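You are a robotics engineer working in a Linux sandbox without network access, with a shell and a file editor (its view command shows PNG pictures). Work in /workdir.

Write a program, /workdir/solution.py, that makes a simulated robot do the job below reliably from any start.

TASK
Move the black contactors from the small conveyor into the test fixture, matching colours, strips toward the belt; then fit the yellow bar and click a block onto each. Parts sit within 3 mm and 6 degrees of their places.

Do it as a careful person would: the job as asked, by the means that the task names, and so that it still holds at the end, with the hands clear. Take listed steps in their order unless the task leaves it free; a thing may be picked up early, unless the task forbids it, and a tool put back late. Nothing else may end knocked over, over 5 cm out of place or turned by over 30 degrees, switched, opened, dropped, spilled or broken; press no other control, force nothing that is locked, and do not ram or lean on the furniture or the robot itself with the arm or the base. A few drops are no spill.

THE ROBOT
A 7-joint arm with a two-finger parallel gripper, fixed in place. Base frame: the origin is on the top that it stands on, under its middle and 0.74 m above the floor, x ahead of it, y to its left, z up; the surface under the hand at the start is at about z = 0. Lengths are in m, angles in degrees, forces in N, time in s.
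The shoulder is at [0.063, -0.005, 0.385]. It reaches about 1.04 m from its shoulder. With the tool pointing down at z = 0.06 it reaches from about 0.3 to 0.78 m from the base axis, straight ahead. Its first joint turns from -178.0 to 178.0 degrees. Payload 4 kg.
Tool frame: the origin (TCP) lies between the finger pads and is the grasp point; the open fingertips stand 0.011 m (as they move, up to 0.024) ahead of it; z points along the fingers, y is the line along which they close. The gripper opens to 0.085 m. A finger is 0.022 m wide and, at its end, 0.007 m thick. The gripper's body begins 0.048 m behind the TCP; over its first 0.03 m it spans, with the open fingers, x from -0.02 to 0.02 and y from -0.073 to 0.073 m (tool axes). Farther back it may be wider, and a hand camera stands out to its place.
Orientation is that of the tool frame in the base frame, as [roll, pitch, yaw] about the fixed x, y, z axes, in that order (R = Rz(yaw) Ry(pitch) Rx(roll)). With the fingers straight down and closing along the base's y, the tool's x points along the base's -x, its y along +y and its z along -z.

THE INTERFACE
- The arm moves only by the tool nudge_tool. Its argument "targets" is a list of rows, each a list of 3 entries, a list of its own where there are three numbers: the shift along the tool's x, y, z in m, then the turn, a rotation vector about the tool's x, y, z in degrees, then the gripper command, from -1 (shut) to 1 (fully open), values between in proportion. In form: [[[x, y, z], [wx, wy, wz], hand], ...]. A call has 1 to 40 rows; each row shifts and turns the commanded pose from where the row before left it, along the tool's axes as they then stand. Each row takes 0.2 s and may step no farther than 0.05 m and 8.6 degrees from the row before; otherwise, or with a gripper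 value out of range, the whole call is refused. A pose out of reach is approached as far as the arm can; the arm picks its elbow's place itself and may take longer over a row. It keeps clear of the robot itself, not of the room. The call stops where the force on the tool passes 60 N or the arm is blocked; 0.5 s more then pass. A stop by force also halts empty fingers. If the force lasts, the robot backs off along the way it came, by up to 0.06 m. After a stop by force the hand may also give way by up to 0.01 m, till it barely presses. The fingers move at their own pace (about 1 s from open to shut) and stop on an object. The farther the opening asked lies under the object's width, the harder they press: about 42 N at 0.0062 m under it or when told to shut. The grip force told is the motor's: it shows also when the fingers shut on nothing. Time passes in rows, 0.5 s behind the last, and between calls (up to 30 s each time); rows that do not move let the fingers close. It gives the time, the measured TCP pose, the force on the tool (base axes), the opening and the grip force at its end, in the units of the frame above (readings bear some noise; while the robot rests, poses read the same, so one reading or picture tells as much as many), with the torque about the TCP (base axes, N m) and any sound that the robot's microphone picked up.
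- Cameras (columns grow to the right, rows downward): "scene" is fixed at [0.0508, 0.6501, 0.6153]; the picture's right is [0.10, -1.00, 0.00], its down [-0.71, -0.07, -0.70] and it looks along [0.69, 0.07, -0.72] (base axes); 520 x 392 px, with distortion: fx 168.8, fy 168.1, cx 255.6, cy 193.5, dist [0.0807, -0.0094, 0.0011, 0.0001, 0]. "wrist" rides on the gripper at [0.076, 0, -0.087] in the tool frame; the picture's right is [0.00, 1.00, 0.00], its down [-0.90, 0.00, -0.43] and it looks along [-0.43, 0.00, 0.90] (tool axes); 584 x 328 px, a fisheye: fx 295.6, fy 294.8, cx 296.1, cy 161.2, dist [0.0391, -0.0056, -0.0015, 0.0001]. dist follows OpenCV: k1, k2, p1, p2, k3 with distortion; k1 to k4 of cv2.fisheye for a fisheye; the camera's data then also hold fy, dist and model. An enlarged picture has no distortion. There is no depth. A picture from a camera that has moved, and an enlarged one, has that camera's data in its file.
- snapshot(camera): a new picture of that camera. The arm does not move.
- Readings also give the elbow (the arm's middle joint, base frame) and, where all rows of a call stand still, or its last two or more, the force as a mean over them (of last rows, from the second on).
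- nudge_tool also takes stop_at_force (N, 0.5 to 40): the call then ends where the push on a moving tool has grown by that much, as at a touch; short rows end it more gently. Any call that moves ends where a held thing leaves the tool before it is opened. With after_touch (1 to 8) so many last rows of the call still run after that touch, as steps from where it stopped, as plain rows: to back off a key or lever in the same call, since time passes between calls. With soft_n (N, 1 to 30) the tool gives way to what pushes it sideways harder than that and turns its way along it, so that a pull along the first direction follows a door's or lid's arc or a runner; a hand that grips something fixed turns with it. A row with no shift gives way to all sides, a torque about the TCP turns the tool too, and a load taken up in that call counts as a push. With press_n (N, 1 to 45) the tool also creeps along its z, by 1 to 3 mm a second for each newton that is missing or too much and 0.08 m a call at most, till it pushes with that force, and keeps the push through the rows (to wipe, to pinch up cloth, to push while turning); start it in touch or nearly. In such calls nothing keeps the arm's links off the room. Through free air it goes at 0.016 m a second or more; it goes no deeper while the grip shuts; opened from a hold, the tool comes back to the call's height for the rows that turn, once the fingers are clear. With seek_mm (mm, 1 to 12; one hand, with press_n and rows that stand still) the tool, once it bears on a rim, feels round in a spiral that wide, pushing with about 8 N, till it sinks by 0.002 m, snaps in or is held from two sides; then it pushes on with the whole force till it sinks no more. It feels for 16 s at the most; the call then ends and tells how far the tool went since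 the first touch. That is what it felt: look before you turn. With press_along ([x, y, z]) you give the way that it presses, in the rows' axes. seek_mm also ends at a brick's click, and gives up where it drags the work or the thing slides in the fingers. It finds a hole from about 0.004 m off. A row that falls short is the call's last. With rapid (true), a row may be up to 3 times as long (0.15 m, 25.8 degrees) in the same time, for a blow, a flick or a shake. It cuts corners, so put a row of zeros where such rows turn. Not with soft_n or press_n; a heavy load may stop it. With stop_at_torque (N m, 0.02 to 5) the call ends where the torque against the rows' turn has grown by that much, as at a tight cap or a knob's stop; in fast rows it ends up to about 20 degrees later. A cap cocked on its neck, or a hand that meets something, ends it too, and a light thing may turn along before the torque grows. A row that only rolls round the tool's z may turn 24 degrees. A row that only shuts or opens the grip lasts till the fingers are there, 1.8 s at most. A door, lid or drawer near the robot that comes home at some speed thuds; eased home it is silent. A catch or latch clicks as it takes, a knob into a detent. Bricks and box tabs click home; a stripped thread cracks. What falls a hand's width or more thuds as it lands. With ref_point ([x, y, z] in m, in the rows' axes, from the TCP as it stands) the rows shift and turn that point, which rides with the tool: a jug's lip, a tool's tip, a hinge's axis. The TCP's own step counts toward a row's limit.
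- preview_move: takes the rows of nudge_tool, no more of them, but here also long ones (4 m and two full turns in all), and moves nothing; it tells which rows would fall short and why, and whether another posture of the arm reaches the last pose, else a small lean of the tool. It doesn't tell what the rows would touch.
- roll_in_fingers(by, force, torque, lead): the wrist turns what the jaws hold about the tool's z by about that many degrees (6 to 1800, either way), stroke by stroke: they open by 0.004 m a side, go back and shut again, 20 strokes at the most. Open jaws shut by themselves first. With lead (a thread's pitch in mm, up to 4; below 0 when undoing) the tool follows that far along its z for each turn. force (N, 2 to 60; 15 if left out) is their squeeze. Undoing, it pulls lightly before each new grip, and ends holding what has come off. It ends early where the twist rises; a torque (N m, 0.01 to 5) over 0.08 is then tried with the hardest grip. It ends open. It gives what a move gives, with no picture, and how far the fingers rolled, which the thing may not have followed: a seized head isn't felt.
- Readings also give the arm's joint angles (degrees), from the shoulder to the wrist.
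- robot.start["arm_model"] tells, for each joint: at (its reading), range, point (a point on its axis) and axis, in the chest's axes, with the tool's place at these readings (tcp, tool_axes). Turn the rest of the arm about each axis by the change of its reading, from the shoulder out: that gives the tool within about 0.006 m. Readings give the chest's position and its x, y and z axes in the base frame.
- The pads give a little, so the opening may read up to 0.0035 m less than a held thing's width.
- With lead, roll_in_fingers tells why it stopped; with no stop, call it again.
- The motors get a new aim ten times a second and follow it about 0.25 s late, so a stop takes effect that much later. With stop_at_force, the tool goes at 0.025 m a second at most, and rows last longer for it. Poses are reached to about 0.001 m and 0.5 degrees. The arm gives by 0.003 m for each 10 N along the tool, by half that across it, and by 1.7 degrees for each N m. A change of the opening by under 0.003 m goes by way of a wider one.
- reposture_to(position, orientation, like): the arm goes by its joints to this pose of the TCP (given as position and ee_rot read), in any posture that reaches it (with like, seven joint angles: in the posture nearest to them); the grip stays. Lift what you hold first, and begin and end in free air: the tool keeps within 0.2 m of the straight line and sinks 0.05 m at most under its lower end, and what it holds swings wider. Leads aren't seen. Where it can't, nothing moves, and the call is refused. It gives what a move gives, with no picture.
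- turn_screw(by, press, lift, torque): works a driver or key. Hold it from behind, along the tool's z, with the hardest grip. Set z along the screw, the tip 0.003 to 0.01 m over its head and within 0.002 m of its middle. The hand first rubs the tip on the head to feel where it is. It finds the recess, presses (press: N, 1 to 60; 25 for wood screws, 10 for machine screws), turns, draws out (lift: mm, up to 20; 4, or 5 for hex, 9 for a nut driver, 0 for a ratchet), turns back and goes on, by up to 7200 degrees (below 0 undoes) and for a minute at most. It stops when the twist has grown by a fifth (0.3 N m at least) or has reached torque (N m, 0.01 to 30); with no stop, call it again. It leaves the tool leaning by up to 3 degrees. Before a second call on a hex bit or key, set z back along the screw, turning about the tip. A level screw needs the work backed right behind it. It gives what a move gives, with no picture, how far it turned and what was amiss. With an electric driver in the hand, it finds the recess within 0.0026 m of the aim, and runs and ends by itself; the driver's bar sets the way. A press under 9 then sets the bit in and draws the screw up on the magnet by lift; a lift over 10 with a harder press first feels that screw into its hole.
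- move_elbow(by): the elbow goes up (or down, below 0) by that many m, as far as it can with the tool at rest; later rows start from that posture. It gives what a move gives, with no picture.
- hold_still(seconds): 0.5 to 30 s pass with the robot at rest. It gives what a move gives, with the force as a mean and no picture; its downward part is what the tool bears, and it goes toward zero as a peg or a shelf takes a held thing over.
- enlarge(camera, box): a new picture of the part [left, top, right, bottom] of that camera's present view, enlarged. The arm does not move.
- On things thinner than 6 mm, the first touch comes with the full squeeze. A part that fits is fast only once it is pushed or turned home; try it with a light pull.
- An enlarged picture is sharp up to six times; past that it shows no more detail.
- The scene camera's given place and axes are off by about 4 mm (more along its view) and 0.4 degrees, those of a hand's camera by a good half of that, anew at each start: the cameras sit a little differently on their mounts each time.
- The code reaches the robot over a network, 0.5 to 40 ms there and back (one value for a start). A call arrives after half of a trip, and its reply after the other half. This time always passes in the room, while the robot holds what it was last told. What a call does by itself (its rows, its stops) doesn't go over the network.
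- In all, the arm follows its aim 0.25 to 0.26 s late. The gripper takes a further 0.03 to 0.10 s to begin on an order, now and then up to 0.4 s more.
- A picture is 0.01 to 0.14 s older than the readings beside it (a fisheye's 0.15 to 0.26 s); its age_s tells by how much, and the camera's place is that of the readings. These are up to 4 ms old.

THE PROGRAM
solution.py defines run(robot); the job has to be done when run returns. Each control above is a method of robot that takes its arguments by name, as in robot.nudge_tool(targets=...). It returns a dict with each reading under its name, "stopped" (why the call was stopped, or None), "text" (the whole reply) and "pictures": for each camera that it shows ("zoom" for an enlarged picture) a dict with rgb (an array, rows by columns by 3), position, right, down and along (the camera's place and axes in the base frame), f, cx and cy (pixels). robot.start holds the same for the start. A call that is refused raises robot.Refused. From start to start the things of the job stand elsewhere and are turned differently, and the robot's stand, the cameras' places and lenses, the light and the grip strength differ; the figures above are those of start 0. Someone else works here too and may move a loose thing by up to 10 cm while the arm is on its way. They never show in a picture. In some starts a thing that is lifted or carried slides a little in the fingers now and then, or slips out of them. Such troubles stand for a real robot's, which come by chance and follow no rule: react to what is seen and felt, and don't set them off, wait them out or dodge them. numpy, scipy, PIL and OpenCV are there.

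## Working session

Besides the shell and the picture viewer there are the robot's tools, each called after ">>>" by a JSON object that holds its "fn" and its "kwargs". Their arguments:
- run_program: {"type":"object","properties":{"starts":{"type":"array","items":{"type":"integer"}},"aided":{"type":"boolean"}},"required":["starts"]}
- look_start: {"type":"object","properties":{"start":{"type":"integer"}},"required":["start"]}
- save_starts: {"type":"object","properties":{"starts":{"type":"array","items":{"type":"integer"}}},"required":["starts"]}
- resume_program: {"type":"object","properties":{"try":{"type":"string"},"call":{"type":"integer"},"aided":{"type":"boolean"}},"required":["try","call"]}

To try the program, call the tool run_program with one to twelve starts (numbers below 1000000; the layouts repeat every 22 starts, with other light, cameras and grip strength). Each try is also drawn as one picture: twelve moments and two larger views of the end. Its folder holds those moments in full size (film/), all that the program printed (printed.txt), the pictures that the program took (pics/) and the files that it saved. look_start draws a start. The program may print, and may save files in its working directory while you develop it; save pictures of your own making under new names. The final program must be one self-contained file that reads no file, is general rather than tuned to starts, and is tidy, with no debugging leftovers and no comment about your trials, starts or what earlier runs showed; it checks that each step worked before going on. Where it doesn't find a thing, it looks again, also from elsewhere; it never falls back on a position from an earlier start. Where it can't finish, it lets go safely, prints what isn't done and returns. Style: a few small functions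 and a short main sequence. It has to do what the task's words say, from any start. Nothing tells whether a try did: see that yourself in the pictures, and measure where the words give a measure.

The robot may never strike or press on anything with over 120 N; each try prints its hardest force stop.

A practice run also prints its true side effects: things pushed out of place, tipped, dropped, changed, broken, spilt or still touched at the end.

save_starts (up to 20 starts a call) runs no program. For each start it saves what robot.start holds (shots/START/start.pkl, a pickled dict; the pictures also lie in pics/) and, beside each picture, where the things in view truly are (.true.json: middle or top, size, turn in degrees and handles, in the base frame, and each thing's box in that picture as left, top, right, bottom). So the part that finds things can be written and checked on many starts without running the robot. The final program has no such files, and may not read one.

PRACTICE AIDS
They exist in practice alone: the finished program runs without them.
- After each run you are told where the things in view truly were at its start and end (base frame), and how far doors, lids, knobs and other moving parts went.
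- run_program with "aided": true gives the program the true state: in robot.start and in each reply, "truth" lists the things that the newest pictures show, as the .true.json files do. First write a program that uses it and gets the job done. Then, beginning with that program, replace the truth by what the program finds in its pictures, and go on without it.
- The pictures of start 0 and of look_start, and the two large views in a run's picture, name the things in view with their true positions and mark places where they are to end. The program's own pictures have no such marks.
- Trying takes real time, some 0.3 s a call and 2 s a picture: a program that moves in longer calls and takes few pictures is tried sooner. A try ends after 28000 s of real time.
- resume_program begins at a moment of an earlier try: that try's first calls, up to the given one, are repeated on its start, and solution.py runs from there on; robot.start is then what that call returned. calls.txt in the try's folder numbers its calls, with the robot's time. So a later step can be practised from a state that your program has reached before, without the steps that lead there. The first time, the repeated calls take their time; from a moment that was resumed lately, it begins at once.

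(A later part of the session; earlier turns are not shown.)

```bash
cd /workdir && sed -n 470,880p solution.py
```

```text
    return [pose for _, pose in sorted(matches, key=lambda match: -match[0])]


def search_near(thing, views, others, pivot, turns, slides, width):
    """Tries a thing in some turns about a pivot and some slides along its axes, looking that far to both sides
    of the edges. Gives each turn's best pose, the best of them first."""
    slides, matches = apply(pivot, slides) - pivot[:3, 3], []
    for rotation in turns:
        turned, evidence = Thing(thing.shape, pivot @ rotation @ inv(pivot) @ thing.pose), []
        for view in views:
            points, across, channels, signs = view.outline(turned, others)
            ahead, behind = (view.sample((points + side * across)[:, None] + slides)[np.arange(len(points)), :, channels]
                             for side in (width, -width))
            change = np.clip(ahead - behind, -1, 1)
            evidence += list(np.where(signs[:, None], signs[:, None] * change, 0.4 * np.abs(change)))
        score = sum(evidence, np.zeros(len(slides))) / (len(evidence) + 60 * len(views))
        matches.append((score.max(), shift(*slides[score.argmax()]) @ turned.pose))
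    return [pose for _, pose in sorted(matches, key=lambda match: -match[0])]


def measure(thing, view, others, reach):
    """Looks across each visible edge point for the real edge. Gives the points, the ways across,
    how far off the edge lies, how clear it is, and how much it tells: most where its own colour ends, least within one."""
    points, across, channels, signs = view.outline(thing, others)
    pixel = norm(points - view.pose[:3, 3], axis=1, keepdims=True) / view.lens["f"]
    offsets = np.maximum(reach, 2 * pixel) * np.linspace(-1, 1, 41)
    rows = np.arange(len(points))
    ahead, behind = (view.sample(points[:, None] + (offsets + side * np.maximum(0.4, 1.2 * pixel))[..., None] * across[:, None])
                     [rows, :, channels] for side in (1, -1))
    steps = np.where(signs[:, None], signs[:, None] * (ahead - behind), np.abs(ahead - behind))
    peak = (steps * (1 - 0.3 * np.linspace(-1, 1, 41) ** 2)).argmax(1)
    strength = np.clip(1.5 * steps[rows, peak] - 0.15, 0, 1) * (peak % 40 > 0)
    coloured = (channels > 0) & thing.shape.colour.any(0)[channels]
    return points, across, offsets[rows, peak], strength, np.select([signs == 0, coloured], [0.5, 2.5], 1)


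def leverage(points, across, frame):
    """How a shift and a turn in the axes of a frame carry the points across their edges."""
    across = across @ frame[:3, :3]
    return np.c_[across, np.radians(np.cross(apply(inv(frame), points), across))]


def solve(levers, offsets, weights, slack, moved):
    """The step that best explains the offsets, heedless of stray ones, when the whole move keeps within its slack."""
    stiffness = np.diag(1 / np.square(slack))
    step = np.zeros(len(slack))
    for scale in (4, 2, 1, 0.5, 0.3):
        weighted = levers.T * weights / (1 + ((offsets - levers @ step) / scale) ** 2)
        step = np.linalg.solve(weighted @ levers + stiffness, weighted @ offsets - stiffness @ moved)
    return step


def matching(thing, views, others):
    """The share of a thing's edges that show in the views where they should."""
    readings = [measure(thing, view, others, 1) for view in views]
    _, _, offsets, strength, weights = (np.concatenate(column) for column in zip(*readings))
    tolerance = max(0.8, 1.2 * norm(thing.middle - views[0].pose[:3, 3]) / views[0].lens["f"])
    return np.sum(weights * strength * (np.abs(offsets) < tolerance)) / (weights.sum() + 30 * len(views))


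def fit(thing, views, others, slack=RESTING, frame=None, reaches=(3.5, 2.5, 1.5, 1)):
    """Moves a thing onto its edges in the views, looking ever less far for them. Gives how well it then matches."""
    frame = shift(*thing.middle) if frame is None else frame
    carried, moved = inv(frame) @ thing.pose, np.zeros(6)
    for reach in reaches:
        readings = [measure(thing, view, others, reach) for view in views]
        points, across, offsets, strength, weights = (np.concatenate(column) for column in zip(*readings))
        step = solve(leverage(points, across, frame), offsets, strength * np.minimum(weights, 1) ** 2, slack, moved)
        frame, moved = nudged(frame, step), moved + step
        thing.pose = frame @ carried
    return matching(thing, views, others)


def best_fit(shape, poses, views, others, *options):
    """Fits a shape from each of the poses. Gives the best match and its pose."""
    things = [Thing(shape, pose) for pose in poses]
    qualities = [fit(thing, views, others, *options) for thing in things]
    return max(qualities), things[np.argmax(qualities)].pose


def climb(thing, views, others):
    """Fits a thing whose pose is only roughly known, by steps toward an ever better match. Gives what fit gives."""
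    quality, slides = matching(thing, views, others), 1.5 * grid(*[range(-3, 4)] * 3)
    for angle in (12, 6):
        turns = [turn(*axis) for axis in angle * np.r_[np.zeros((1, 3)), np.eye(3), -np.eye(3)]]
        for _ in range(4):
            poses = search_near(Thing(thing.shape.sketch, thing.pose), views, others, shift(*thing.middle), turns, slides, 1)
            better, pose = best_fit(thing.shape, poses[:2], views, others, FREE, None, (2, 1.5, 1))
            if better < quality + 0.01:
                break
            quality, thing.pose = better, pose
    return quality


def calibrate(fixture, views):
    """Refines the fixture's pose together with how the camera sits on the hand. Gives how well the worst view
    then matches, the pose, and the camera's correction."""
    slack, moved, mount = (*RESTING, 3, 3, 3, 0.4, 0.4, 0.4), np.zeros(12), np.eye(4)
    seen = [best_fit(MARKINGS, search(MARKINGS, view, fixture[:3, 3], 16, headings(0.5, 4, bearing(fixture[:, 0])), 1),
                     [view], [Thing(FIXTURE, fixture)])[1] for view in views]
    for reach in (2, 2, 1.5, 1, 0.7, 0.7):
        readings = []
        for view, pose in zip(views, seen):
            points, across, offsets, strength, weights = measure(Thing(MARKINGS, pose), view, [Thing(FIXTURE, pose)], reach)
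            offsets += np.sum(across * (points - apply(fixture @ inv(pose), points)), axis=1)
            levers = np.c_[leverage(points, across, fixture), -leverage(points, across, view.pose)]
            readings.append((levers, offsets, 10 * strength * (weights >= 1)))
        step = solve(*(np.concatenate(column) for column in zip(*readings)), slack, moved)
        fixture, mount, moved = nudged(fixture, step[:6]), nudged(mount, step[6:]), moved + step
        for view in views:
            view.pose = nudged(view.pose, step[6:])
        seen = [fixture] * len(views)
    return min(matching(Thing(MARKINGS, fixture), [view], [Thing(FIXTURE, fixture)]) for view in views), fixture, mount


def headings(step, span=360, around=0):
    return [turn(z=around + angle) for angle in np.arange(-span / 2, span / 2, step)]


# ---------------------------------------------------------------- arm

SHOULDER, WRIST = np.array([60, 0, 385]), 309.5
DOWN = turn(x=180)
OPEN = 85


def posture(pose):
    """A tool pose in the arm's terms: the wrist's bearing and radius, the TCP's height, two leans and the twist."""
    wrist = apply(pose, [0, 0, -WRIST]) - SHOULDER
    local = turn(z=-bearing(wrist)) @ pose
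    lean = np.array([local[1, 2], -local[0, 2]])
    lean *= tilt(local @ DOWN) / (norm(lean) + 1e-9)
    return np.array([bearing(wrist), norm(wrist[:2]), pose[2, 3], *lean, bearing((turn(*-lean) @ local)[:, 0])])


def tool_pose(azimuth, radius, height, lean_x, lean_y, twist):
    attitude = turn(z=azimuth) @ turn(lean_x, lean_y) @ turn(z=twist) @ DOWN
    wrist = apply(shift(*SHOULDER) @ turn(z=azimuth), [radius, 0, 0])
    return shift(*(wrist + WRIST * attitude[:3, 2])[:2], height) @ attitude


def sweep(start, end):
    """The tool poses on the way from one posture to another, a row apart."""
    first, last = tool_pose(*start), tool_pose(*end)
    arc = np.radians(abs(end[0] - start[0])) * max(start[1], end[1])
    count = int(max(norm(last[:3, 3] - first[:3, 3]) / 30, arc / 30, np.abs(end - start)[[0, 3, 4, 5]].sum() / 8)) + 1
    return [tool_pose(*step) for step in np.linspace(start, end, count + 1)[1:]]


def strain(pose):
    """How near a tool pose takes the arm to its limits; infinite beyond them."""
    stretch, twist = norm(apply(pose, [0, 0, -WRIST]) - SHOULDER), abs(posture(pose)[5])
    if not 255 < stretch < 720 or twist > 170:
        return np.inf
    return max(0, stretch - 690, 285 - stretch) + max(0, twist - 120) / 3


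class Arm:
    """Moves the tool, works the fingers and takes pictures."""

    def __init__(self, robot):
        self.robot, self.opening = robot, OPEN
        self.holds = None  # the gap between the fingers while they hold a part
        self.earlier = None  # where the tool was shortly before a part was missed from the fingers
        self.heard = ""
        self.read(robot.start)
        self.lens = robot.start["pictures"]["wrist"]
        camera = shift(*1000 * np.asarray(self.lens["position"]))
        camera[:3, :3] = Rotation.from_matrix(np.c_[self.lens["right"], self.lens["down"], self.lens["along"]]).as_matrix()
        self.camera = inv(self.pose) @ camera

    def read(self, reply):
        self.reading, self.gap, self.pose = reply, 1000 * reply["finger_gap"], shift(*1000 * np.asarray(reply["position"]))
        self.pose[:3, :3] = Rotation.from_euler("xyz", reply["ee_rot"], degrees=True).as_matrix()
        self.heard += str(reply.get("heard") or "")

    def follow(self, path, rest=4, **options):
        """Runs through the poses and comes to rest. Tells whether that went through without a stop."""
        path = [self.pose, *path]
        steps = [inv(a) @ b for a, b in zip(path, path[1:])] + [np.eye(4)] * rest
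        rows = [[(step[:3, 3] / 1000).tolist(), rotvec(step).tolist(), 2 * self.opening / OPEN - 1] for step in steps]
        for first in range(0, len(rows), 40):
            self.read(self.robot.nudge_tool(targets=rows[first:first + 40], **options))
            if self.holds and abs(self.gap - self.holds) > 4:
                reached = np.argmin([norm((pose - self.pose)[:3, 3]) for pose in path])
                self.holds, self.earlier = None, path[max(0, reached - 5)]
                raise Trouble("a part slipped out of the fingers")
            if self.reading["stopped"]:
                return False
        return True

    def move(self, goal, pace=20, **options):
        """Goes straight to a pose, by rows of at most that many mm."""
        start = self.pose
        step = np.r_[(inv(start) @ goal)[:3, 3], rotvec(inv(start) @ goal)]
        count = int(max(norm(step[:3]) / pace, norm(step[3:]) / 5)) + 1
        return self.follow([nudged(start, step * (row + 1) / count) for row in range(count)], **options)

    def slide(self, way, pace=20, **options):
        """Shifts the tool by a vector in the base frame, which leaves its attitude exactly as it is."""
        return self.move(shift(*way) @ self.pose, pace, **options)

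    def align(self, goal, radius):
        """Moves to a pose, and again while the tool is so turned that it matters at that distance from it."""
        for _ in range(5):
            if not self.move(goal) or radius * np.radians(norm(rotvec(inv(goal) @ self.pose))) < 0.9:
                return

    def grip(self, opening):
        self.opening = min(opening, OPEN)
        self.follow([], rest=2)

    def look(self, points=None):
        """Takes a picture with the hand camera, enlarged round the points if there are any."""
        if points is None:
            picture = self.robot.snapshot(camera="wrist")["pictures"]["wrist"]
        else:
            pixels = project(self.lens, apply(inv(self.pose @ self.camera), points))
            size = np.array(self.lens["rgb"].shape[1::-1])
            half = np.clip(np.ptp(pixels, axis=0) / 2 + 15, 50, size / 2)
            middle = np.clip((pixels.min(0) + pixels.max(0)) / 2, half, size - half)
            frame = [int(edge) for edge in (*middle - half, *middle + half)]
            picture = self.robot.enlarge(camera="wrist", box=frame)["pictures"]["zoom"]
        return View(picture, self.pose @ self.camera, Thing(hand(round(self.gap)), self.pose))


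# ---------------------------------------------------------------- workplace

MARGIN = 14  # the clearance kept on the way between places
BACK = 60  # how far back from a grasp the hand looks at the part


class Cell:
    """The arm and what is known of the things round it."""

    def __init__(self, robot):
        self.arm = Arm(robot)
        self.fixture = None
        self.fixed = [Thing(STAND, np.eye(4))]  # the furniture, and the parts that are fitted for good
        self.parts = []  # the other parts
        self.lost = []  # parts to search for, each where it was last
        self.held, self.in_hand = None, None  # the part that was taken up, and its pose in the tool's frame

    def set_fixture(self, pose):
        self.fixture = pose
        self.fixed[1:] = Thing(FIXTURE, pose), Thing(CONVEYOR, pose), Thing(LEAFLET, pose @ LEAFLET_POSE)

    def others(self, part=None):
        return [other for other in self.fixed + self.parts if other is not part]

    def without(self, part):
        """The workplace as it will be once a part is taken away."""
        rest = copy.copy(self)
        rest.parts = [other for other in self.parts if other is not part]
        return rest

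    def settle(self, part):
        """Notes that a part is fitted for good."""
        self.parts.remove(part)
        self.fixed.append(part)

    def lose(self, part):
        """Notes that a part is no longer where it was."""
        self.parts.remove(part)
        self.lost.append(part)

    def room(self, body, poses, part=None):
        """The least clearance of the points of a body in any of the poses, from everything but one part."""
        return min(clearance(apply(pose, body), self.others(part)).min() for pose in poses)

    def travel(self, goal):
        """Rises as far as needed, swings over to the goal and comes down to it."""
        arm = self.arm
        body = hand(round(arm.gap)).skin
        if self.held:
            body = np.vstack([body, apply(self.in_hand, self.held.shape.skin)])
        start, end = posture(arm.pose), posture(goal)
        roll = arm.reading["joint angles"][6]
        start[5] = roll + wrap(start[5] - roll)
        routes = []
        for height in max(start[2], end[2]) + np.arange(0, 200, 15):
            up, over = (np.r_[corner[:2], height, corner[3:]] for corner in (start, end))
            room = self.room(body, [tool_pose(*up), *sweep(up, over)], self.held)
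            routes.append((room, up, over))
            if room >= MARGIN:
                break
        room, up, over = max(routes, key=lambda route: route[0])
        if room < 3:
            raise Trouble("there is no free way for the hand")
        legs = sweep(start, up), sweep(up, over), sweep(over, end)
        if not arm.follow([pose for leg in legs for pose in (*leg, leg[-1])]):
            raise Trouble(f"the arm was stopped: {arm.reading['stopped']}")

    def view(self, target, distance, facing, points=None):
        """Looks down on a point from a distance, with the camera facing about the given bearing."""
        radial = turn(z=bearing(target - SHOULDER))
        options = []
        for lean, swing in itertools.product(range(-40, 41, 10), range(-60, 61, 15)):
            pose = (shift(*target) @ radial @ turn(y=lean) @ inv(radial) @ turn(z=facing + swing + 180)
                    @ DOWN @ shift(z=-distance))
            options.append((strain(pose) + abs(lean) + abs(swing), pose))
        for cost, pose in sorted(options, key=lambda option: option[0]):
            if cost < np.inf and self.room(hand(OPEN).skin, [pose]) > MARGIN:
                self.travel(pose)
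                return self.arm.look(points)
        raise Trouble("there is no place to look from")

    def view_station(self, x, y, z, distance, facing, points=None):
        """The same, for a point and a bearing in the fixture's frame."""
        return self.view(apply(self.fixture, [x, y, z]), distance, bearing(self.fixture[:, 0]) + facing, points)


# ---------------------------------------------------------------- survey

def scan(cell):
    """Pictures of the bench: first from where the arm stands, then from round its base."""
    yield cell.arm.look()
    here = posture(cell.arm.pose)[0]
    for azimuth in sorted(range(-80, 81, 32), key=lambda azimuth: abs(azimuth - here)):
        cell.travel(tool_pose(azimuth, 440, 340, 0, 0, 100 * np.sign(posture(cell.arm.pose)[5])))
        yield cell.arm.look()


def find_fixture(cell):
    """Finds the row of pockets, makes sure of it from above and measures it."""
    for view in scan(cell):
        below = view.pose[:3, 3] - 1.2 * view.pose[:3, 2] * view.pose[2, 3] / view.pose[2, 2]
        row = Thing(ROW, search(ROW, view, below, 340, headings(3, 180), 3)[0])
        if fit(row, [view], []) < 0.25 or not 350 < norm(row.middle[:2]) < 800:
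            continue
        across = bearing(row.pose[:, 0] * np.sign(row.pose[:3, 0] @ row.middle))
        view = cell.view(row.middle, 280, across)
        guesses = [search(ROW, view, row.middle, 220, headings(1, 8, across + side), 2)[0] for side in (0, 180)]
        quality, pose = max((best_fit(MARKINGS, [guess], [view], [Thing(FIXTURE, guess)]) for guess in guesses),
                            key=lambda match: match[0])
        if quality > 0.4:
            cell.set_fixture(pose)
            return
    raise Trouble("the fixture was not found")


def calibrate_on_fixture(cell):
    """Measures the fixture and the camera's mount from several sides. Gives a picture of the whole row."""
    for swing in (0, -20, 20):
        views = []
        for y, half, distance, facing in ((0, 170, 230, 0), (105, 70, 120, -30), (70, 90, 70, -180), (-70, 90, 70, -250),
                                          (-105, 70, 140, -110)):
            corners = apply(cell.fixture, grid((-55, 25), (y - half, y + half), [FLOOR]))
            views.append(cell.view_station(-25, y, FLOOR, distance, facing + swing, corners))
        quality, fixture, correction = calibrate(cell.fixture, views)
        if quality > 0.7:
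            cell.arm.camera = cell.arm.camera @ correction
            cell.set_fixture(fixture)
            return views[0]
    raise Trouble("the fixture could not be measured")


def read_pocket(view, pose):
    """The contactor that belongs in a pocket, by the colour of the label beside it."""
    ends = apply(pose, grid((-49, -46, -43), (-19, -16, 16, 19), [0]))
    _, redness, blueness, _ = view.sample(ends[None]).mean((0, 1))
    return Part(RED if redness > blueness else BLUE, pose)


def look_closely(cell, part):
    """An enlarged picture of a part, or of the middle of a long one."""
    return cell.arm.look(apply(part.pose, part.shape.corners.clip(-90, 90)))


def refine(cell, part, span=12):
    """Measures a part that is about where it was thought, turned within the span. Tells whether it is there."""
    view, others, place = look_closely(cell, part), cell.others(part), part.pose[:3, 3]
    attitudes = [heading @ shift(*-place[:2]) @ part.pose for heading in headings(max(2, span / 36), span)]
    poses = search(part.shape, view, place, max(12, part.shape.radius / 4), attitudes, 0.8, 2, seen_with=[view.hand, *others])
    poses += [pose @ turn(z=part.kind.lookalike) for pose in poses]
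    staying, moving = (best_fit(part.shape, starts, [view], others) for starts in ([part.pose], poses))
    quality, pose = staying if staying[0] > moving[0] - 0.02 else moving
    if quality < part.kind.good * (0.85 if part in cell.parts and part.moved(pose) < 2 else 1):
        return False
    part.pose = pose
    return True


def verify(cell, part):
    """Goes over a part and measures it. Tells whether it is there."""
    cell.view(part.middle, 120, bearing(cell.fixture[:, 0]) - 180)
    return refine(cell, part)


def detect(cell, kinds, view, centre, radius, attitudes):
    """Yields the unknown parts of those kinds that the picture shows round a centre, the best match first."""
    backdrop = cell.fixed if centre[2] > BELT / 2 else ()
    matches = [Part(kind, pose) for kind in kinds
               for pose in search(kind.shape, view, centre, radius, attitudes, 1.2, 4, backdrop, cell.others())]
    qualities = {match: fit(match, [view], cell.others()) for match in matches}
    for match in sorted(matches, key=qualities.get, reverse=True):
        whole = view.contains(apply(match.pose, match.shape.corners.clip(-30, 30))).all()
        if qualities[match] > 0.27 and whole and gap(match, cell.others()) > -8:
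            if refine(cell, match, 180 if match.kind is BLOCK else 12) and gap(match, cell.others()) > -4:
                yield match


def find_parts(cell, kinds, count, places, radius, attitudes):
    """Looks at one place after the other, and then from other sides, until that many parts of those kinds are known."""
    for facing, place in itertools.product((-90, -200, 0), places):
        missing = count - sum(isinstance(thing, Part) and thing.kind in kinds for thing in cell.others())
        if missing <= 0:
            return
        centre, reach = apply(cell.fixture, place), (-radius - 30, radius + 30)
        view = cell.view_station(*place, 2.2 * radius, facing, centre + grid(reach, reach, [0]))
        for part in itertools.islice(detect(cell, kinds, view, centre, radius, attitudes), missing):
```

```bash
cd /workdir && sed -n 880,1280p solution.py
```

```text
        for part in itertools.islice(detect(cell, kinds, view, centre, radius, attitudes), missing):
            cell.parts.append(part)


def survey(cell):
    """Finds the contactors on the belt, and the bar and the blocks on the bench, as far as they are not known."""
    yaw = bearing(cell.fixture[:, 0])
    on_belt = [shift(z=BELT) @ heading for side in (0, 180) for heading in headings(6, 36, yaw + side)]
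    find_parts(cell, (RED, BLUE), len(POCKETS), grid([130], (-150, 0, 150), [BELT]), 80, on_belt)
    find_parts(cell, (BAR,), 1, [(-140, 0, 0)], 120, headings(1.5, 180))
    find_parts(cell, (BLOCK,), len(POCKETS), grid((-150, -10, 130), (-220, -340), [0]), 85, headings(10, 180))


# ---------------------------------------------------------------- strays

WORK_AREA = (-370, -490, 0), (200, 310, 0)  # the corners, in the fixture's frame, of where a lost part is looked for
# A search from afar and a close one: its reach, the camera's distance, and how many matches are tried at one spot.
FAR, CLOSE = ((90, 90, 52), 230, 3), ((20, 20, 20), 90, 7)


def look_round(cell, centre, distance):
    """Enlarged pictures of a place from three sides, as far as the hand gets there."""
    views, reach = [], (-0.6 * distance, 0.6 * distance)
    for facing in (-90, -210, 30):
        try:
            views.append(cell.view(centre, distance, bearing(cell.fixture[:, 0]) + facing, centre + grid(reach, reach, [0])))
        except Trouble:
            continue
    return views


def sightings(cell, kind, centre, reach, distance, tries, guesses=()):
    """Looks for a part of that kind, lying in any way within a reach of a centre. Gives the likeliest ones,
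    each with how well it matches, the best first."""
    views, others, sketch = look_round(cell, centre, distance), cell.others(), kind.shape.sketch
    if not views:
        return []
    tips = [turn(*tip) for tip in 22 * np.r_[np.zeros((1, 2)), np.eye(2), -np.eye(2)]]
    attitudes = [heading @ tip @ face for face in (turn(), *kind.faces) for tip in tips for heading in headings(20)]
    parts, points = list(guesses), sketch.edges[0]
    for pose in search_space(sketch, views, centre, np.array(reach), attitudes, others):
        near = [part for part in parts if norm(part.middle[:2] - apply(pose, sketch.middle)[:2]) < 45]
        novel = all(apart(pose, part.pose @ turn(z=spin), points) > 0.45 * sketch.radius for part in near for spin in kind.turns)
        if len(parts) < 12 and len(near) < tries and novel and clearance(apply(pose, points), others).min() > -8:
            parts.append(Part(kind, pose))
    matches = sorted(((climb(part, views, others), part) for part in parts), key=lambda match: -match[0])
    return [(quality, part) for quality, part in matches if gap(part, others) > -5]


def hints(cell, lost):
    """Yields what looks like a lost part from afar: round the place where it was lost, then ever farther off,
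    and the faint hints last."""
    start, faint = np.clip(apply(inv(cell.fixture), lost.middle), *WORK_AREA), []
    for step in sorted(grid(*[range(-450, 451, 150)] * 2, [0]), key=norm):
        if np.array_equal(start + step, np.clip(start + step, *WORK_AREA)):
            for likeness, guess in sightings(cell, lost.kind, apply(cell.fixture, start + step + [0, 0, 58]), *FAR)[:3]:
                if likeness > lost.kind.good * (0.5 + norm(step) / 1000):
                    yield guess
                else:
                    faint.append((likeness, guess))
    yield from (guess for _, guess in sorted(faint, key=lambda hint: -hint[0])[:12])


def find_stray(cell, lost):
    """Looks closely at each hint of a lost part, until it is sure of one. Gives the part, or None."""
    best, found, tried = lost.kind.good, None, []
    for hint in hints(cell, lost):
        if all(norm(hint.middle - middle) > 12 for middle in tried):
            tried.append(hint.middle)
            for quality, part in sightings(cell, lost.kind, hint.middle, *CLOSE, [hint])[:1]:
                if quality > best:
                    best, found = quality, part
            if best > lost.kind.good + 0.05:
                break
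    return found


def take_stock(cell):
    """Looks at each part whose place is in doubt, and searches for those that are no longer there."""
    for part in [part for part in cell.parts if part.in_doubt]:
        part.in_doubt = not verify(cell, part)
        if part.in_doubt:
            cell.lose(part)
    while cell.lost:
        part = find_stray(cell, cell.lost.pop(0))
        cell.parts[:0] = [part] if part else []


# ---------------------------------------------------------------- handling

SQUEEZE = 9  # how much narrower than a part the fingers are told to close
RELEASE = 6  # how much wider than a part the fingers open to let it go
# Ways to fit the hand into a tight spot: their cost, the fingers' play round the part, a sideways and an upward shift.
SQUEEZES = ((0, 12, 0, 0), (15, 6, 0, 0), (25, 6, 0, 3), (30, 6, 6, 0), (30, 6, -6, 0), (50, 6, 11, 2), (50, 6, -11, 2))
PARKING = grid(range(-260, 161, 60), range(-380, 161, 60), [0])  # where, in the fixture's frame, a part may be stood


@dataclass
class Plan:
    cost: float
    width: float = 0
    opening: float = 0
    grasp: np.ndarray = None  # the tool's pose in the part's frame
    goal: np.ndarray = None  # the pose that the part is taken to


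def grasps(kind):
    """The ways to grip a part, each with the tool's pose in its frame."""
    for grip, side, lean in itertools.product(kind.grips, (0, 180), range(-180, 180, 5)):
        yield grip, (shift(z=grip.pivot) @ turn(z=grip.closing + side) @ turn(y=lean) @ DOWN
                     @ shift(z=grip.depth - fingertip(grip.width)))


def effort(pose, near):
    """How awkward it is for the arm to work at a pose and to get there from one near it."""
    lean = tilt(pose @ DOWN)
    return lean + strain(pose) + strain(near) if lean < 51 else np.inf


def crowding(room):
    return 8 * max(0, 7 - room) if room > 1 else np.inf


def plan(cell, part, goals):
    """The easiest way to take a part to one of the poses."""
    options = []
    for index, (grip, grasp) in enumerate(grasps(part.kind)):
        cost = grip.cost + effort(part.pose @ grasp, part.pose @ grasp @ shift(z=-BACK))
        for goal, spin in itertools.product(goals, part.kind.turns if cost < np.inf else ()):
            goal = goal @ turn(z=spin)
            total = cost + effort(goal @ grasp, shift(z=BACK) @ goal @ grasp)
            options.append((total, index, grip.width, grasp, goal))
    best, at_part = Plan(np.inf), {}
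    for cost, index, width, plain, goal in sorted(options, key=lambda option: option[0]):
        for extra, play, aside, up in SQUEEZES:
            if cost + extra >= best.cost:
                break
            grasp = plain @ shift(aside, 0, -up)
            if (index, extra, aside) not in at_part:
                at_part[index, extra, aside] = crowding(room_to_pick(cell, part, grasp, width, width + play))
            total = cost + extra + at_part[index, extra, aside]
            if total < best.cost:
                total += crowding(cell.room(hand(width + RELEASE).skin, [goal @ grasp], part))
            if total < best.cost:
                best = Plan(total, width, width + play, grasp, goal)
    return best


def room_to_pick(cell, part, grasp, width, opening):
    """The clearance that the hand has while it takes a part out along its fingers."""
    pose, fingers = part.pose @ grasp, apply(grasp @ shift(z=fingertip(width) - fingertip(opening)), hand(opening).skin)
    room = cell.room(fingers, [part.pose], part)
    if room <= 0 or part.shape.distance(fingers).min() < 2.5:
        return 0
    way_out = [pose @ shift(z=-back) for back in (15, 35, BACK)]
    return min(room, cell.room(hand(opening).skin, way_out, part),
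               cell.room(apply(inv(grasp), part.shape.skin), way_out, part) + 7)


def parking(cell, part, faces):
    """Poses, at free places in easy reach on the bench, in which a part is turned from upright in one of those ways."""
    attitudes = [heading @ shift(z=-apply(face, part.shape.skin)[:, 2].min()) @ face for face in faces for heading in headings(90)]
    places = sorted((cell.fixture @ shift(*place) for place in PARKING), key=lambda place: abs(norm(place[:2, 3]) - 520))
    poses = (place @ attitude for place in places for attitude in attitudes)
    free = (pose for pose in poses if gap(Thing(part.shape, pose), cell.others()) > 40)
    return list(itertools.islice(free, 3 * len(attitudes)))


def detour(cell, part, goals):
    """The first move on a way to one of the goals that leads over the bench, where the part is righted
    by a quarter turn at a time, and swung round between two of these if need be."""
    cell = cell.without(part)
    for angle in (0, 90, 90, 180):
        poses = parking(cell, part, [face for face in (turn(), *part.kind.faces) if round(tilt(face)) == angle])
        goals = [pose for pose in poses if plan(cell, Part(part.kind, pose), goals).cost < np.inf]
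        way = plan(cell, part, goals)
        if way.cost < np.inf:
            return way
    return plan(cell, part, parking(cell, part, part.kind.topples))


def pick(cell, part, way):
    """Makes sure that a part is where it was thought, grips it and takes it up."""
    arm, before = cell.arm, part.pose
    arm.opening = way.opening
    cell.travel(part.pose @ way.grasp @ shift(z=-BACK))
    if not refine(cell, part):
        cell.lose(part)
        raise Trouble(f"a {part.kind.name} is not where it was")
    if apart(before, part.pose, part.shape.corners.clip(-30, 30)) > 5:
        raise Trouble(f"a {part.kind.name} has shifted")
    goal = part.pose @ way.grasp
    arm.move(goal @ shift(z=-40), rest=2)
    free = arm.slide((goal - arm.pose)[:3, 3], pace=5, rest=2, stop_at_force=8) or (inv(arm.pose) @ goal)[2, 3] < 3
    if free:
        arm.grip(way.width - SQUEEZE)
    if abs(arm.gap - way.width) > 4 or not free:
        arm.grip(way.opening)
        arm.move(goal @ shift(z=-BACK))
        raise Trouble(f"the fingers did not get hold of a {part.kind.name}")
    miss = (inv(arm.pose) @ goal)[:3, 3]
    cell.held, cell.in_hand, arm.holds, arm.heard = part, shift(miss[0], 0, miss[2]) @ inv(way.grasp), arm.gap, ""
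    arm.move(arm.pose @ shift(z=-BACK), pace=12)


def measure_in_hand(cell):
    """Measures how the held part sits between the fingers."""
    arm = cell.arm
    part, pivot = Part(cell.held.kind, arm.pose @ cell.in_hand), arm.pose @ shift(z=12)
    view, others = look_closely(cell, part), cell.others(cell.held)
    for reach, swing in ((8, 10), (20, 40)):
        steps, pitches = range(-reach, reach + 1), [turn(y=pitch) for pitch in range(-swing, swing + 1, 2)]
        poses = search_near(part, [view], others, pivot, pitches, grid(steps, [0], steps), 0.7)
        quality, pose = best_fit(part.shape, [part.pose, *poses[:5]], [view], others, GRIPPED, pivot)
        if quality > part.kind.good:
            cell.in_hand = inv(arm.pose) @ pose
            return
    raise Trouble(f"the {part.kind.name} is not seen between the fingers")


def press_in(cell, seat):
    """Lowers the held part until it bears, and feels for the way in if it stops short. Tells whether it is home."""
    arm = cell.arm

    def height():
        return (arm.pose @ cell.in_hand - seat)[2, 3]

    def home():
        return "snap" in arm.heard if cell.held.kind is BLOCK else height() < 1.5

    arm.slide((0, 0, -height() - 14), pace=2.5, rest=0, stop_at_force=14)
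    if home():
        return True
    arm.follow([], rest=3, press_n=15, seek_mm=4, press_along=(-arm.pose[2, :3]).tolist())
    return home()


def let_go(cell):
    """Opens the fingers and lifts the hand off the part."""
    arm = cell.arm
    cell.held.pose = arm.pose @ cell.in_hand
    cell.held = arm.holds = None
    arm.grip(arm.gap + RELEASE + 0.5)
    arm.move(shift(z=BACK) @ arm.pose, pace=15)


def set_down(cell, pose):
    """Lowers the held part at a pose that needs no care until it bears, and lets it go. A tipped part will roll."""
    part = cell.held
    cell.travel(shift(z=25) @ pose @ inv(cell.in_hand))
    cell.arm.slide((0, 0, -45), pace=2.5, rest=0, stop_at_force=6)
    let_go(cell)
    part.pose, part.in_doubt = pose, True
    if all(abs(tilt(pose) - tilt(face)) > 10 for face in (turn(), *part.kind.faces)):
        cell.lose(part)


def insert(cell, seat):
    """Fits the held part into a seat and lets it go."""
    arm, part = cell.arm, cell.held
    cell.travel(shift(z=part.kind.hover + 10) @ seat @ inv(cell.in_hand))
    for _ in range(3):
        measure_in_hand(cell)
        arm.align(shift(z=part.kind.hover) @ seat @ inv(cell.in_hand), part.shape.radius)
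        arm.slide((*(seat - arm.pose @ cell.in_hand)[:2, 3], 0), rest=0)
        if press_in(cell, seat):
            break
        arm.move(shift(z=part.kind.hover + 5) @ seat @ inv(cell.in_hand), pace=8)
    else:
        raise Trouble(f"a {part.kind.name} does not go into its place")
    let_go(cell)
    part.pose = seat
    if part.kind is BLOCK:
        cell.settle(part)
    else:
        part.in_doubt = not refine(cell, part)


# ---------------------------------------------------------------- the job

def occupant(cell, seat):
    """The part that is known to sit in a seat, or None."""
    return next((thing for thing in cell.others() if isinstance(thing, Part) and thing.sits_in(seat)), None)


def vacant(cell, seats):
    return [seat for seat in seats if not occupant(cell, seat)]


def allot(cell, seats):
    """Pairs the loose parts with the vacant seats so that the whole is easiest. Yields each part with its seat
    and the plan to take it straight there."""
    parts = [part for part in cell.parts if not any(part.sits_in(seat) for seat in seats)]
    for kind in dict.fromkeys(part.kind for part in parts):
        own, free = ([thing for thing in things if thing.kind is kind] for things in (parts, vacant(cell, seats)))
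        ways = [[plan(cell, part, [seat.pose] if tilt(part.pose) < 50 else []) for seat in free] for part in own]
        for row, column in zip(*linear_sum_assignment([[min(way.cost, 300) ** 2 for way in row] for row in ways])):
            yield own[row], free[column], ways[row][column]


def advance(cell, seats):
    """Takes the next part that can be gripped to a vacant seat, or first to the bench for a better grip.
    Tells whether there was one."""
    for part, seat, way in allot(cell, seats):
        finish = insert
        if way.cost == np.inf:
            finish, way = set_down, detour(cell, part, [seat.pose])
        if way.cost < np.inf:
            pick(cell, part, way)
            finish(cell, way.goal)
            return True
    return False


def recover(cell):
    """After trouble: frees the hand, and doubts the places of the parts round it."""
    arm, part = cell.arm, cell.held
    for other in cell.parts:
        other.in_doubt |= norm((other.middle - arm.pose[:3, 3])[:2]) < 120
    if part and arm.holds:
        set_down(cell, part.pose)
    elif part:
        cell.held, part.pose = None, arm.earlier @ cell.in_hand
        cell.lose(part)


def fill(cell, seats):
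    """Brings a part into each of the seats, whatever slips or is moved on the way."""
    troubled, surveys = False, 0
    for _ in range(8 + 3 * len(seats)):
        try:
            if troubled:
                recover(cell)
            troubled = False
            take_stock(cell)
            if not vacant(cell, seats):
                return
            if not advance(cell, seats):
                if surveys == 2:
                    break
                surveys += 1
                survey(cell)
                for part in cell.parts:
                    part.in_doubt = True
        except Trouble as trouble:
            print(f"Trying again: {trouble}.")
            troubled = True
    raise Trouble("not every place could be filled")


def complete(cell, seats):
    """Fills the seats, and looks once more at all that sits loosely in them."""
    fill(cell, seats)
    for seat in seats:
        occupant(cell, seat).in_doubt = True
    fill(cell, seats)
    for part in [occupant(cell, seat) for seat in seats]:
        if part in cell.parts:
            cell.settle(part)


def inspect(cell, seats):
    """Makes sure that each of the seats still holds its part."""
    for seat in seats:
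        if not verify(cell, occupant(cell, seat)) or not occupant(cell, seat):
            raise Trouble(f"a {seat.kind.name} is not seen in its place")


def withdraw(cell):
    """Puts back what the hand still holds, and lifts the hand clear."""
    if cell.arm.holds:
        with contextlib.suppress(Trouble):
            set_down(cell, cell.held.pose)
    cell.arm.opening, cell.arm.holds = OPEN, None
    cell.arm.slide((0, 0, max(0, 220 - cell.arm.pose[2, 3])))


def run(robot):
    cell = Cell(robot)
    steps = ["loading the contactors", "fitting the bar", "clicking on the blocks", "the final check"]
    try:
        find_fixture(cell)
        view = calibrate_on_fixture(cell)
        pockets = [read_pocket(view, cell.fixture @ shift(0, y, FLOOR)) for y in POCKETS]
        posts = [Part(BAR, cell.fixture @ BAR_SEAT)]
        tops = [Part(BLOCK, pocket.pose @ BLOCK_SEAT) for pocket in pockets]
        survey(cell)
        for seats in pockets, posts, tops:
            complete(cell, seats)
            print(f"Done: {steps.pop(0)}.")
        inspect(cell, posts + tops)
        print(f"Done: {steps.pop(0)}.")
    except (Trouble, robot.Refused) as trouble:
        print(f"Not done: {', '.join(steps)} ({trouble}).")
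    withdraw(cell)
```

```bash
cd /workdir; ls runs/033_start165; cat runs/033_start165/calls.txt | cut -c1-160 | sed -n 1,10p
```

```text
calls.txt
film
film.png
pics
printed.txt
solution.py
1 0.0 s snapshot
2 7.1 s nudge_tool
3 7.1 s snapshot
4 11.9 s nudge_tool
5 11.9 s enlarge
6 15.9 s nudge_tool
7 15.9 s enlarge
8 22.5 s nudge_tool
9 22.5 s enlarge
10 26.8 s nudge_tool
```

```bash
cd /workdir; cat dev/m.py; ls runs/033_start165/pics | wc -l; ls runs/033_start165/pics | head -5; sed -n 185,245p runs/033_start165/calls.txt | tr '\n' ';'; cat runs/033_start165/printed.txt
```

```text
import sys
from PIL import Image, ImageDraw
out,cols,scale=sys.argv[1],int(sys.argv[2]),float(sys.argv[3])
ims=[]
for f in sys.argv[4:]:
    im=Image.open(f).convert('RGB')
    if scale!=1: im=im.resize((int(im.width*scale),int(im.height*scale)),Image.LANCZOS)
    ImageDraw.Draw(im).text((3,3),f[-34:],fill=(255,0,255)); ims.append(im)
w=max(i.width for i in ims);h=max(i.height for i in ims)
M=Image.new('RGB',(w*cols,h*((len(ims)+cols-1)//cols)))
for k,im in enumerate(ims): M.paste(im,((k%cols)*w,(k//cols)*h))
M.save(out)
194
000_scene.json
000_scene.png
000_wrist.json
000_wrist.png
001_wrist.json
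185 496.4 s nudge_tool;186 499.1 s nudge_tool;187 500.4 s nudge_tool;188 502.9 s nudge_tool;189 507.2 s nudge_tool;190 507.2 s enlarge;191 509.6 s nudge_tool;192 510.3 s nudge_tool;193 512.6 s nudge_tool;194 513.7 s nudge_tool;195 516.0 s nudge_tool;196 523.2 s nudge_tool;197 523.2 s enlarge;198 524.6 s nudge_tool;199 527.3 s nudge_tool;200 528.6 s nudge_tool;201 531.2 s nudge_tool;202 535.8 s nudge_tool;203 535.8 s enlarge;204 538.1 s nudge_tool;205 538.9 s nudge_tool;206 541.3 s nudge_tool;207 542.5 s nudge_tool;208 544.8 s nudge_tool;209 550.6 s nudge_tool;210 550.7 s enlarge;211 552.3 s nudge_tool;212 555.0 s nudge_tool;213 556.8 s nudge_tool;214 559.1 s nudge_tool;215 564.9 s nudge_tool;216 565.0 s enlarge;217 567.2 s nudge_tool;218 567.9 s nudge_tool;219 570.0 s nudge_tool;220 572.2 s nudge_tool;221 573.3 s nudge_tool;222 575.6 s nudge_tool;223 583.0 s nudge_tool;224 583.0 s enlarge;225 584.5 s nudge_tool;226 587.0 s nudge_tool;227 588.3 s nudge_tool;228 589.6 s nudge_tool;229 591.5 s nudge_tool;230 596.6 s nudge_tool;231 596.6 s snapshot;232 596.7 s enlarge;233 602.8 s nudge_tool;234 602.8 s enlarge;235 608.5 s nudge_tool;236 608.5 s enlarge;237 616.9 s nudge_tool;238 616.9 s enlarge;239 653.2 s nudge_tool;240 653.2 s enlarge;241 658.9 s nudge_tool;242 658.9 s enlarge;243 664.2 s nudge_tool;244 664.2 s enlarge;245 689.1 s nudge_tool;Trying again: a part slipped out of the fingers.
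Done: loading the contactors.
Done: fitting the bar.
Trying again: the fingers did not get hold of a block.
Done: clicking on the blocks.
Done: the final check.
```

```bash
cd /workdir && ls runs/033_start165/pics/*.png | xargs -n1 basename | tr '\n' ' '
```

```text
000_scene.png 000_wrist.png 001_wrist.png 004_wrist.png 006_zoom.png 009_zoom.png 012_zoom.png 014_zoom.png 017_zoom.png 020_zoom.png 021_zoom.png 022_zoom.png 025_zoom.png 026_zoom.png 027_zoom.png 030_zoom.png 031_zoom.png 034_zoom.png 035_zoom.png 038_zoom.png 039_zoom.png 040_zoom.png 043_zoom.png 045_zoom.png 048_zoom.png 049_zoom.png 050_zoom.png 053_zoom.png 054_zoom.png 057_zoom.png 065_zoom.png 072_zoom.png 075_zoom.png 082_zoom.png 089_zoom.png 092_zoom.png 099_zoom.png 106_zoom.png 109_zoom.png 116_zoom.png 124_zoom.png 127_zoom.png 134_zoom.png 136_zoom.png 139_zoom.png 142_zoom.png 144_zoom.png 146_zoom.png 150_zoom.png 157_zoom.png 164_zoom.png 166_wrist.png 167_zoom.png 170_wrist.png 171_zoom.png 173_wrist.png 174_zoom.png 176_wrist.png 177_zoom.png 179_wrist.png 180_zoom.png 182_zoom.png 189_zoom.png 200_zoom.png 202_wrist.png 203_zoom.png 206_zoom.png 212_zoom.png 220_zoom.png 226_zoom.png 234_zoom.png 240_zoom.png 247_zoom.png 254_zoom.png 263_zoom.png 270_wrist.png 271_zoom.png 273_zoom.png 275_zoom.png 278_zoom.png 281_zoom.png 283_zoom.png 285_zoom.png 288_zoom.png 294_zoom.png 302_wrist.png 303_zoom.png 306_wrist.png 307_zoom.png 309_wrist.png 310_zoom.png 312_wrist.png 313_zoom.png 315_wrist.png 316_zoom.png 318_wrist.png 319_zoom.png 
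```

```bash
cd /workdir/runs/033_start165/pics && python3 /workdir/dev/m.py /workdir/dev/tmp_m.png 4 0.55 254_zoom.png 263_zoom.png 270_wrist.png 271_zoom.png 273_zoom.png 275_zoom.png 278_zoom.png 281_zoom.png 283_zoom.png 285_zoom.png 288_zoom.png 294_zoom.png
```

```text
(no output)
```

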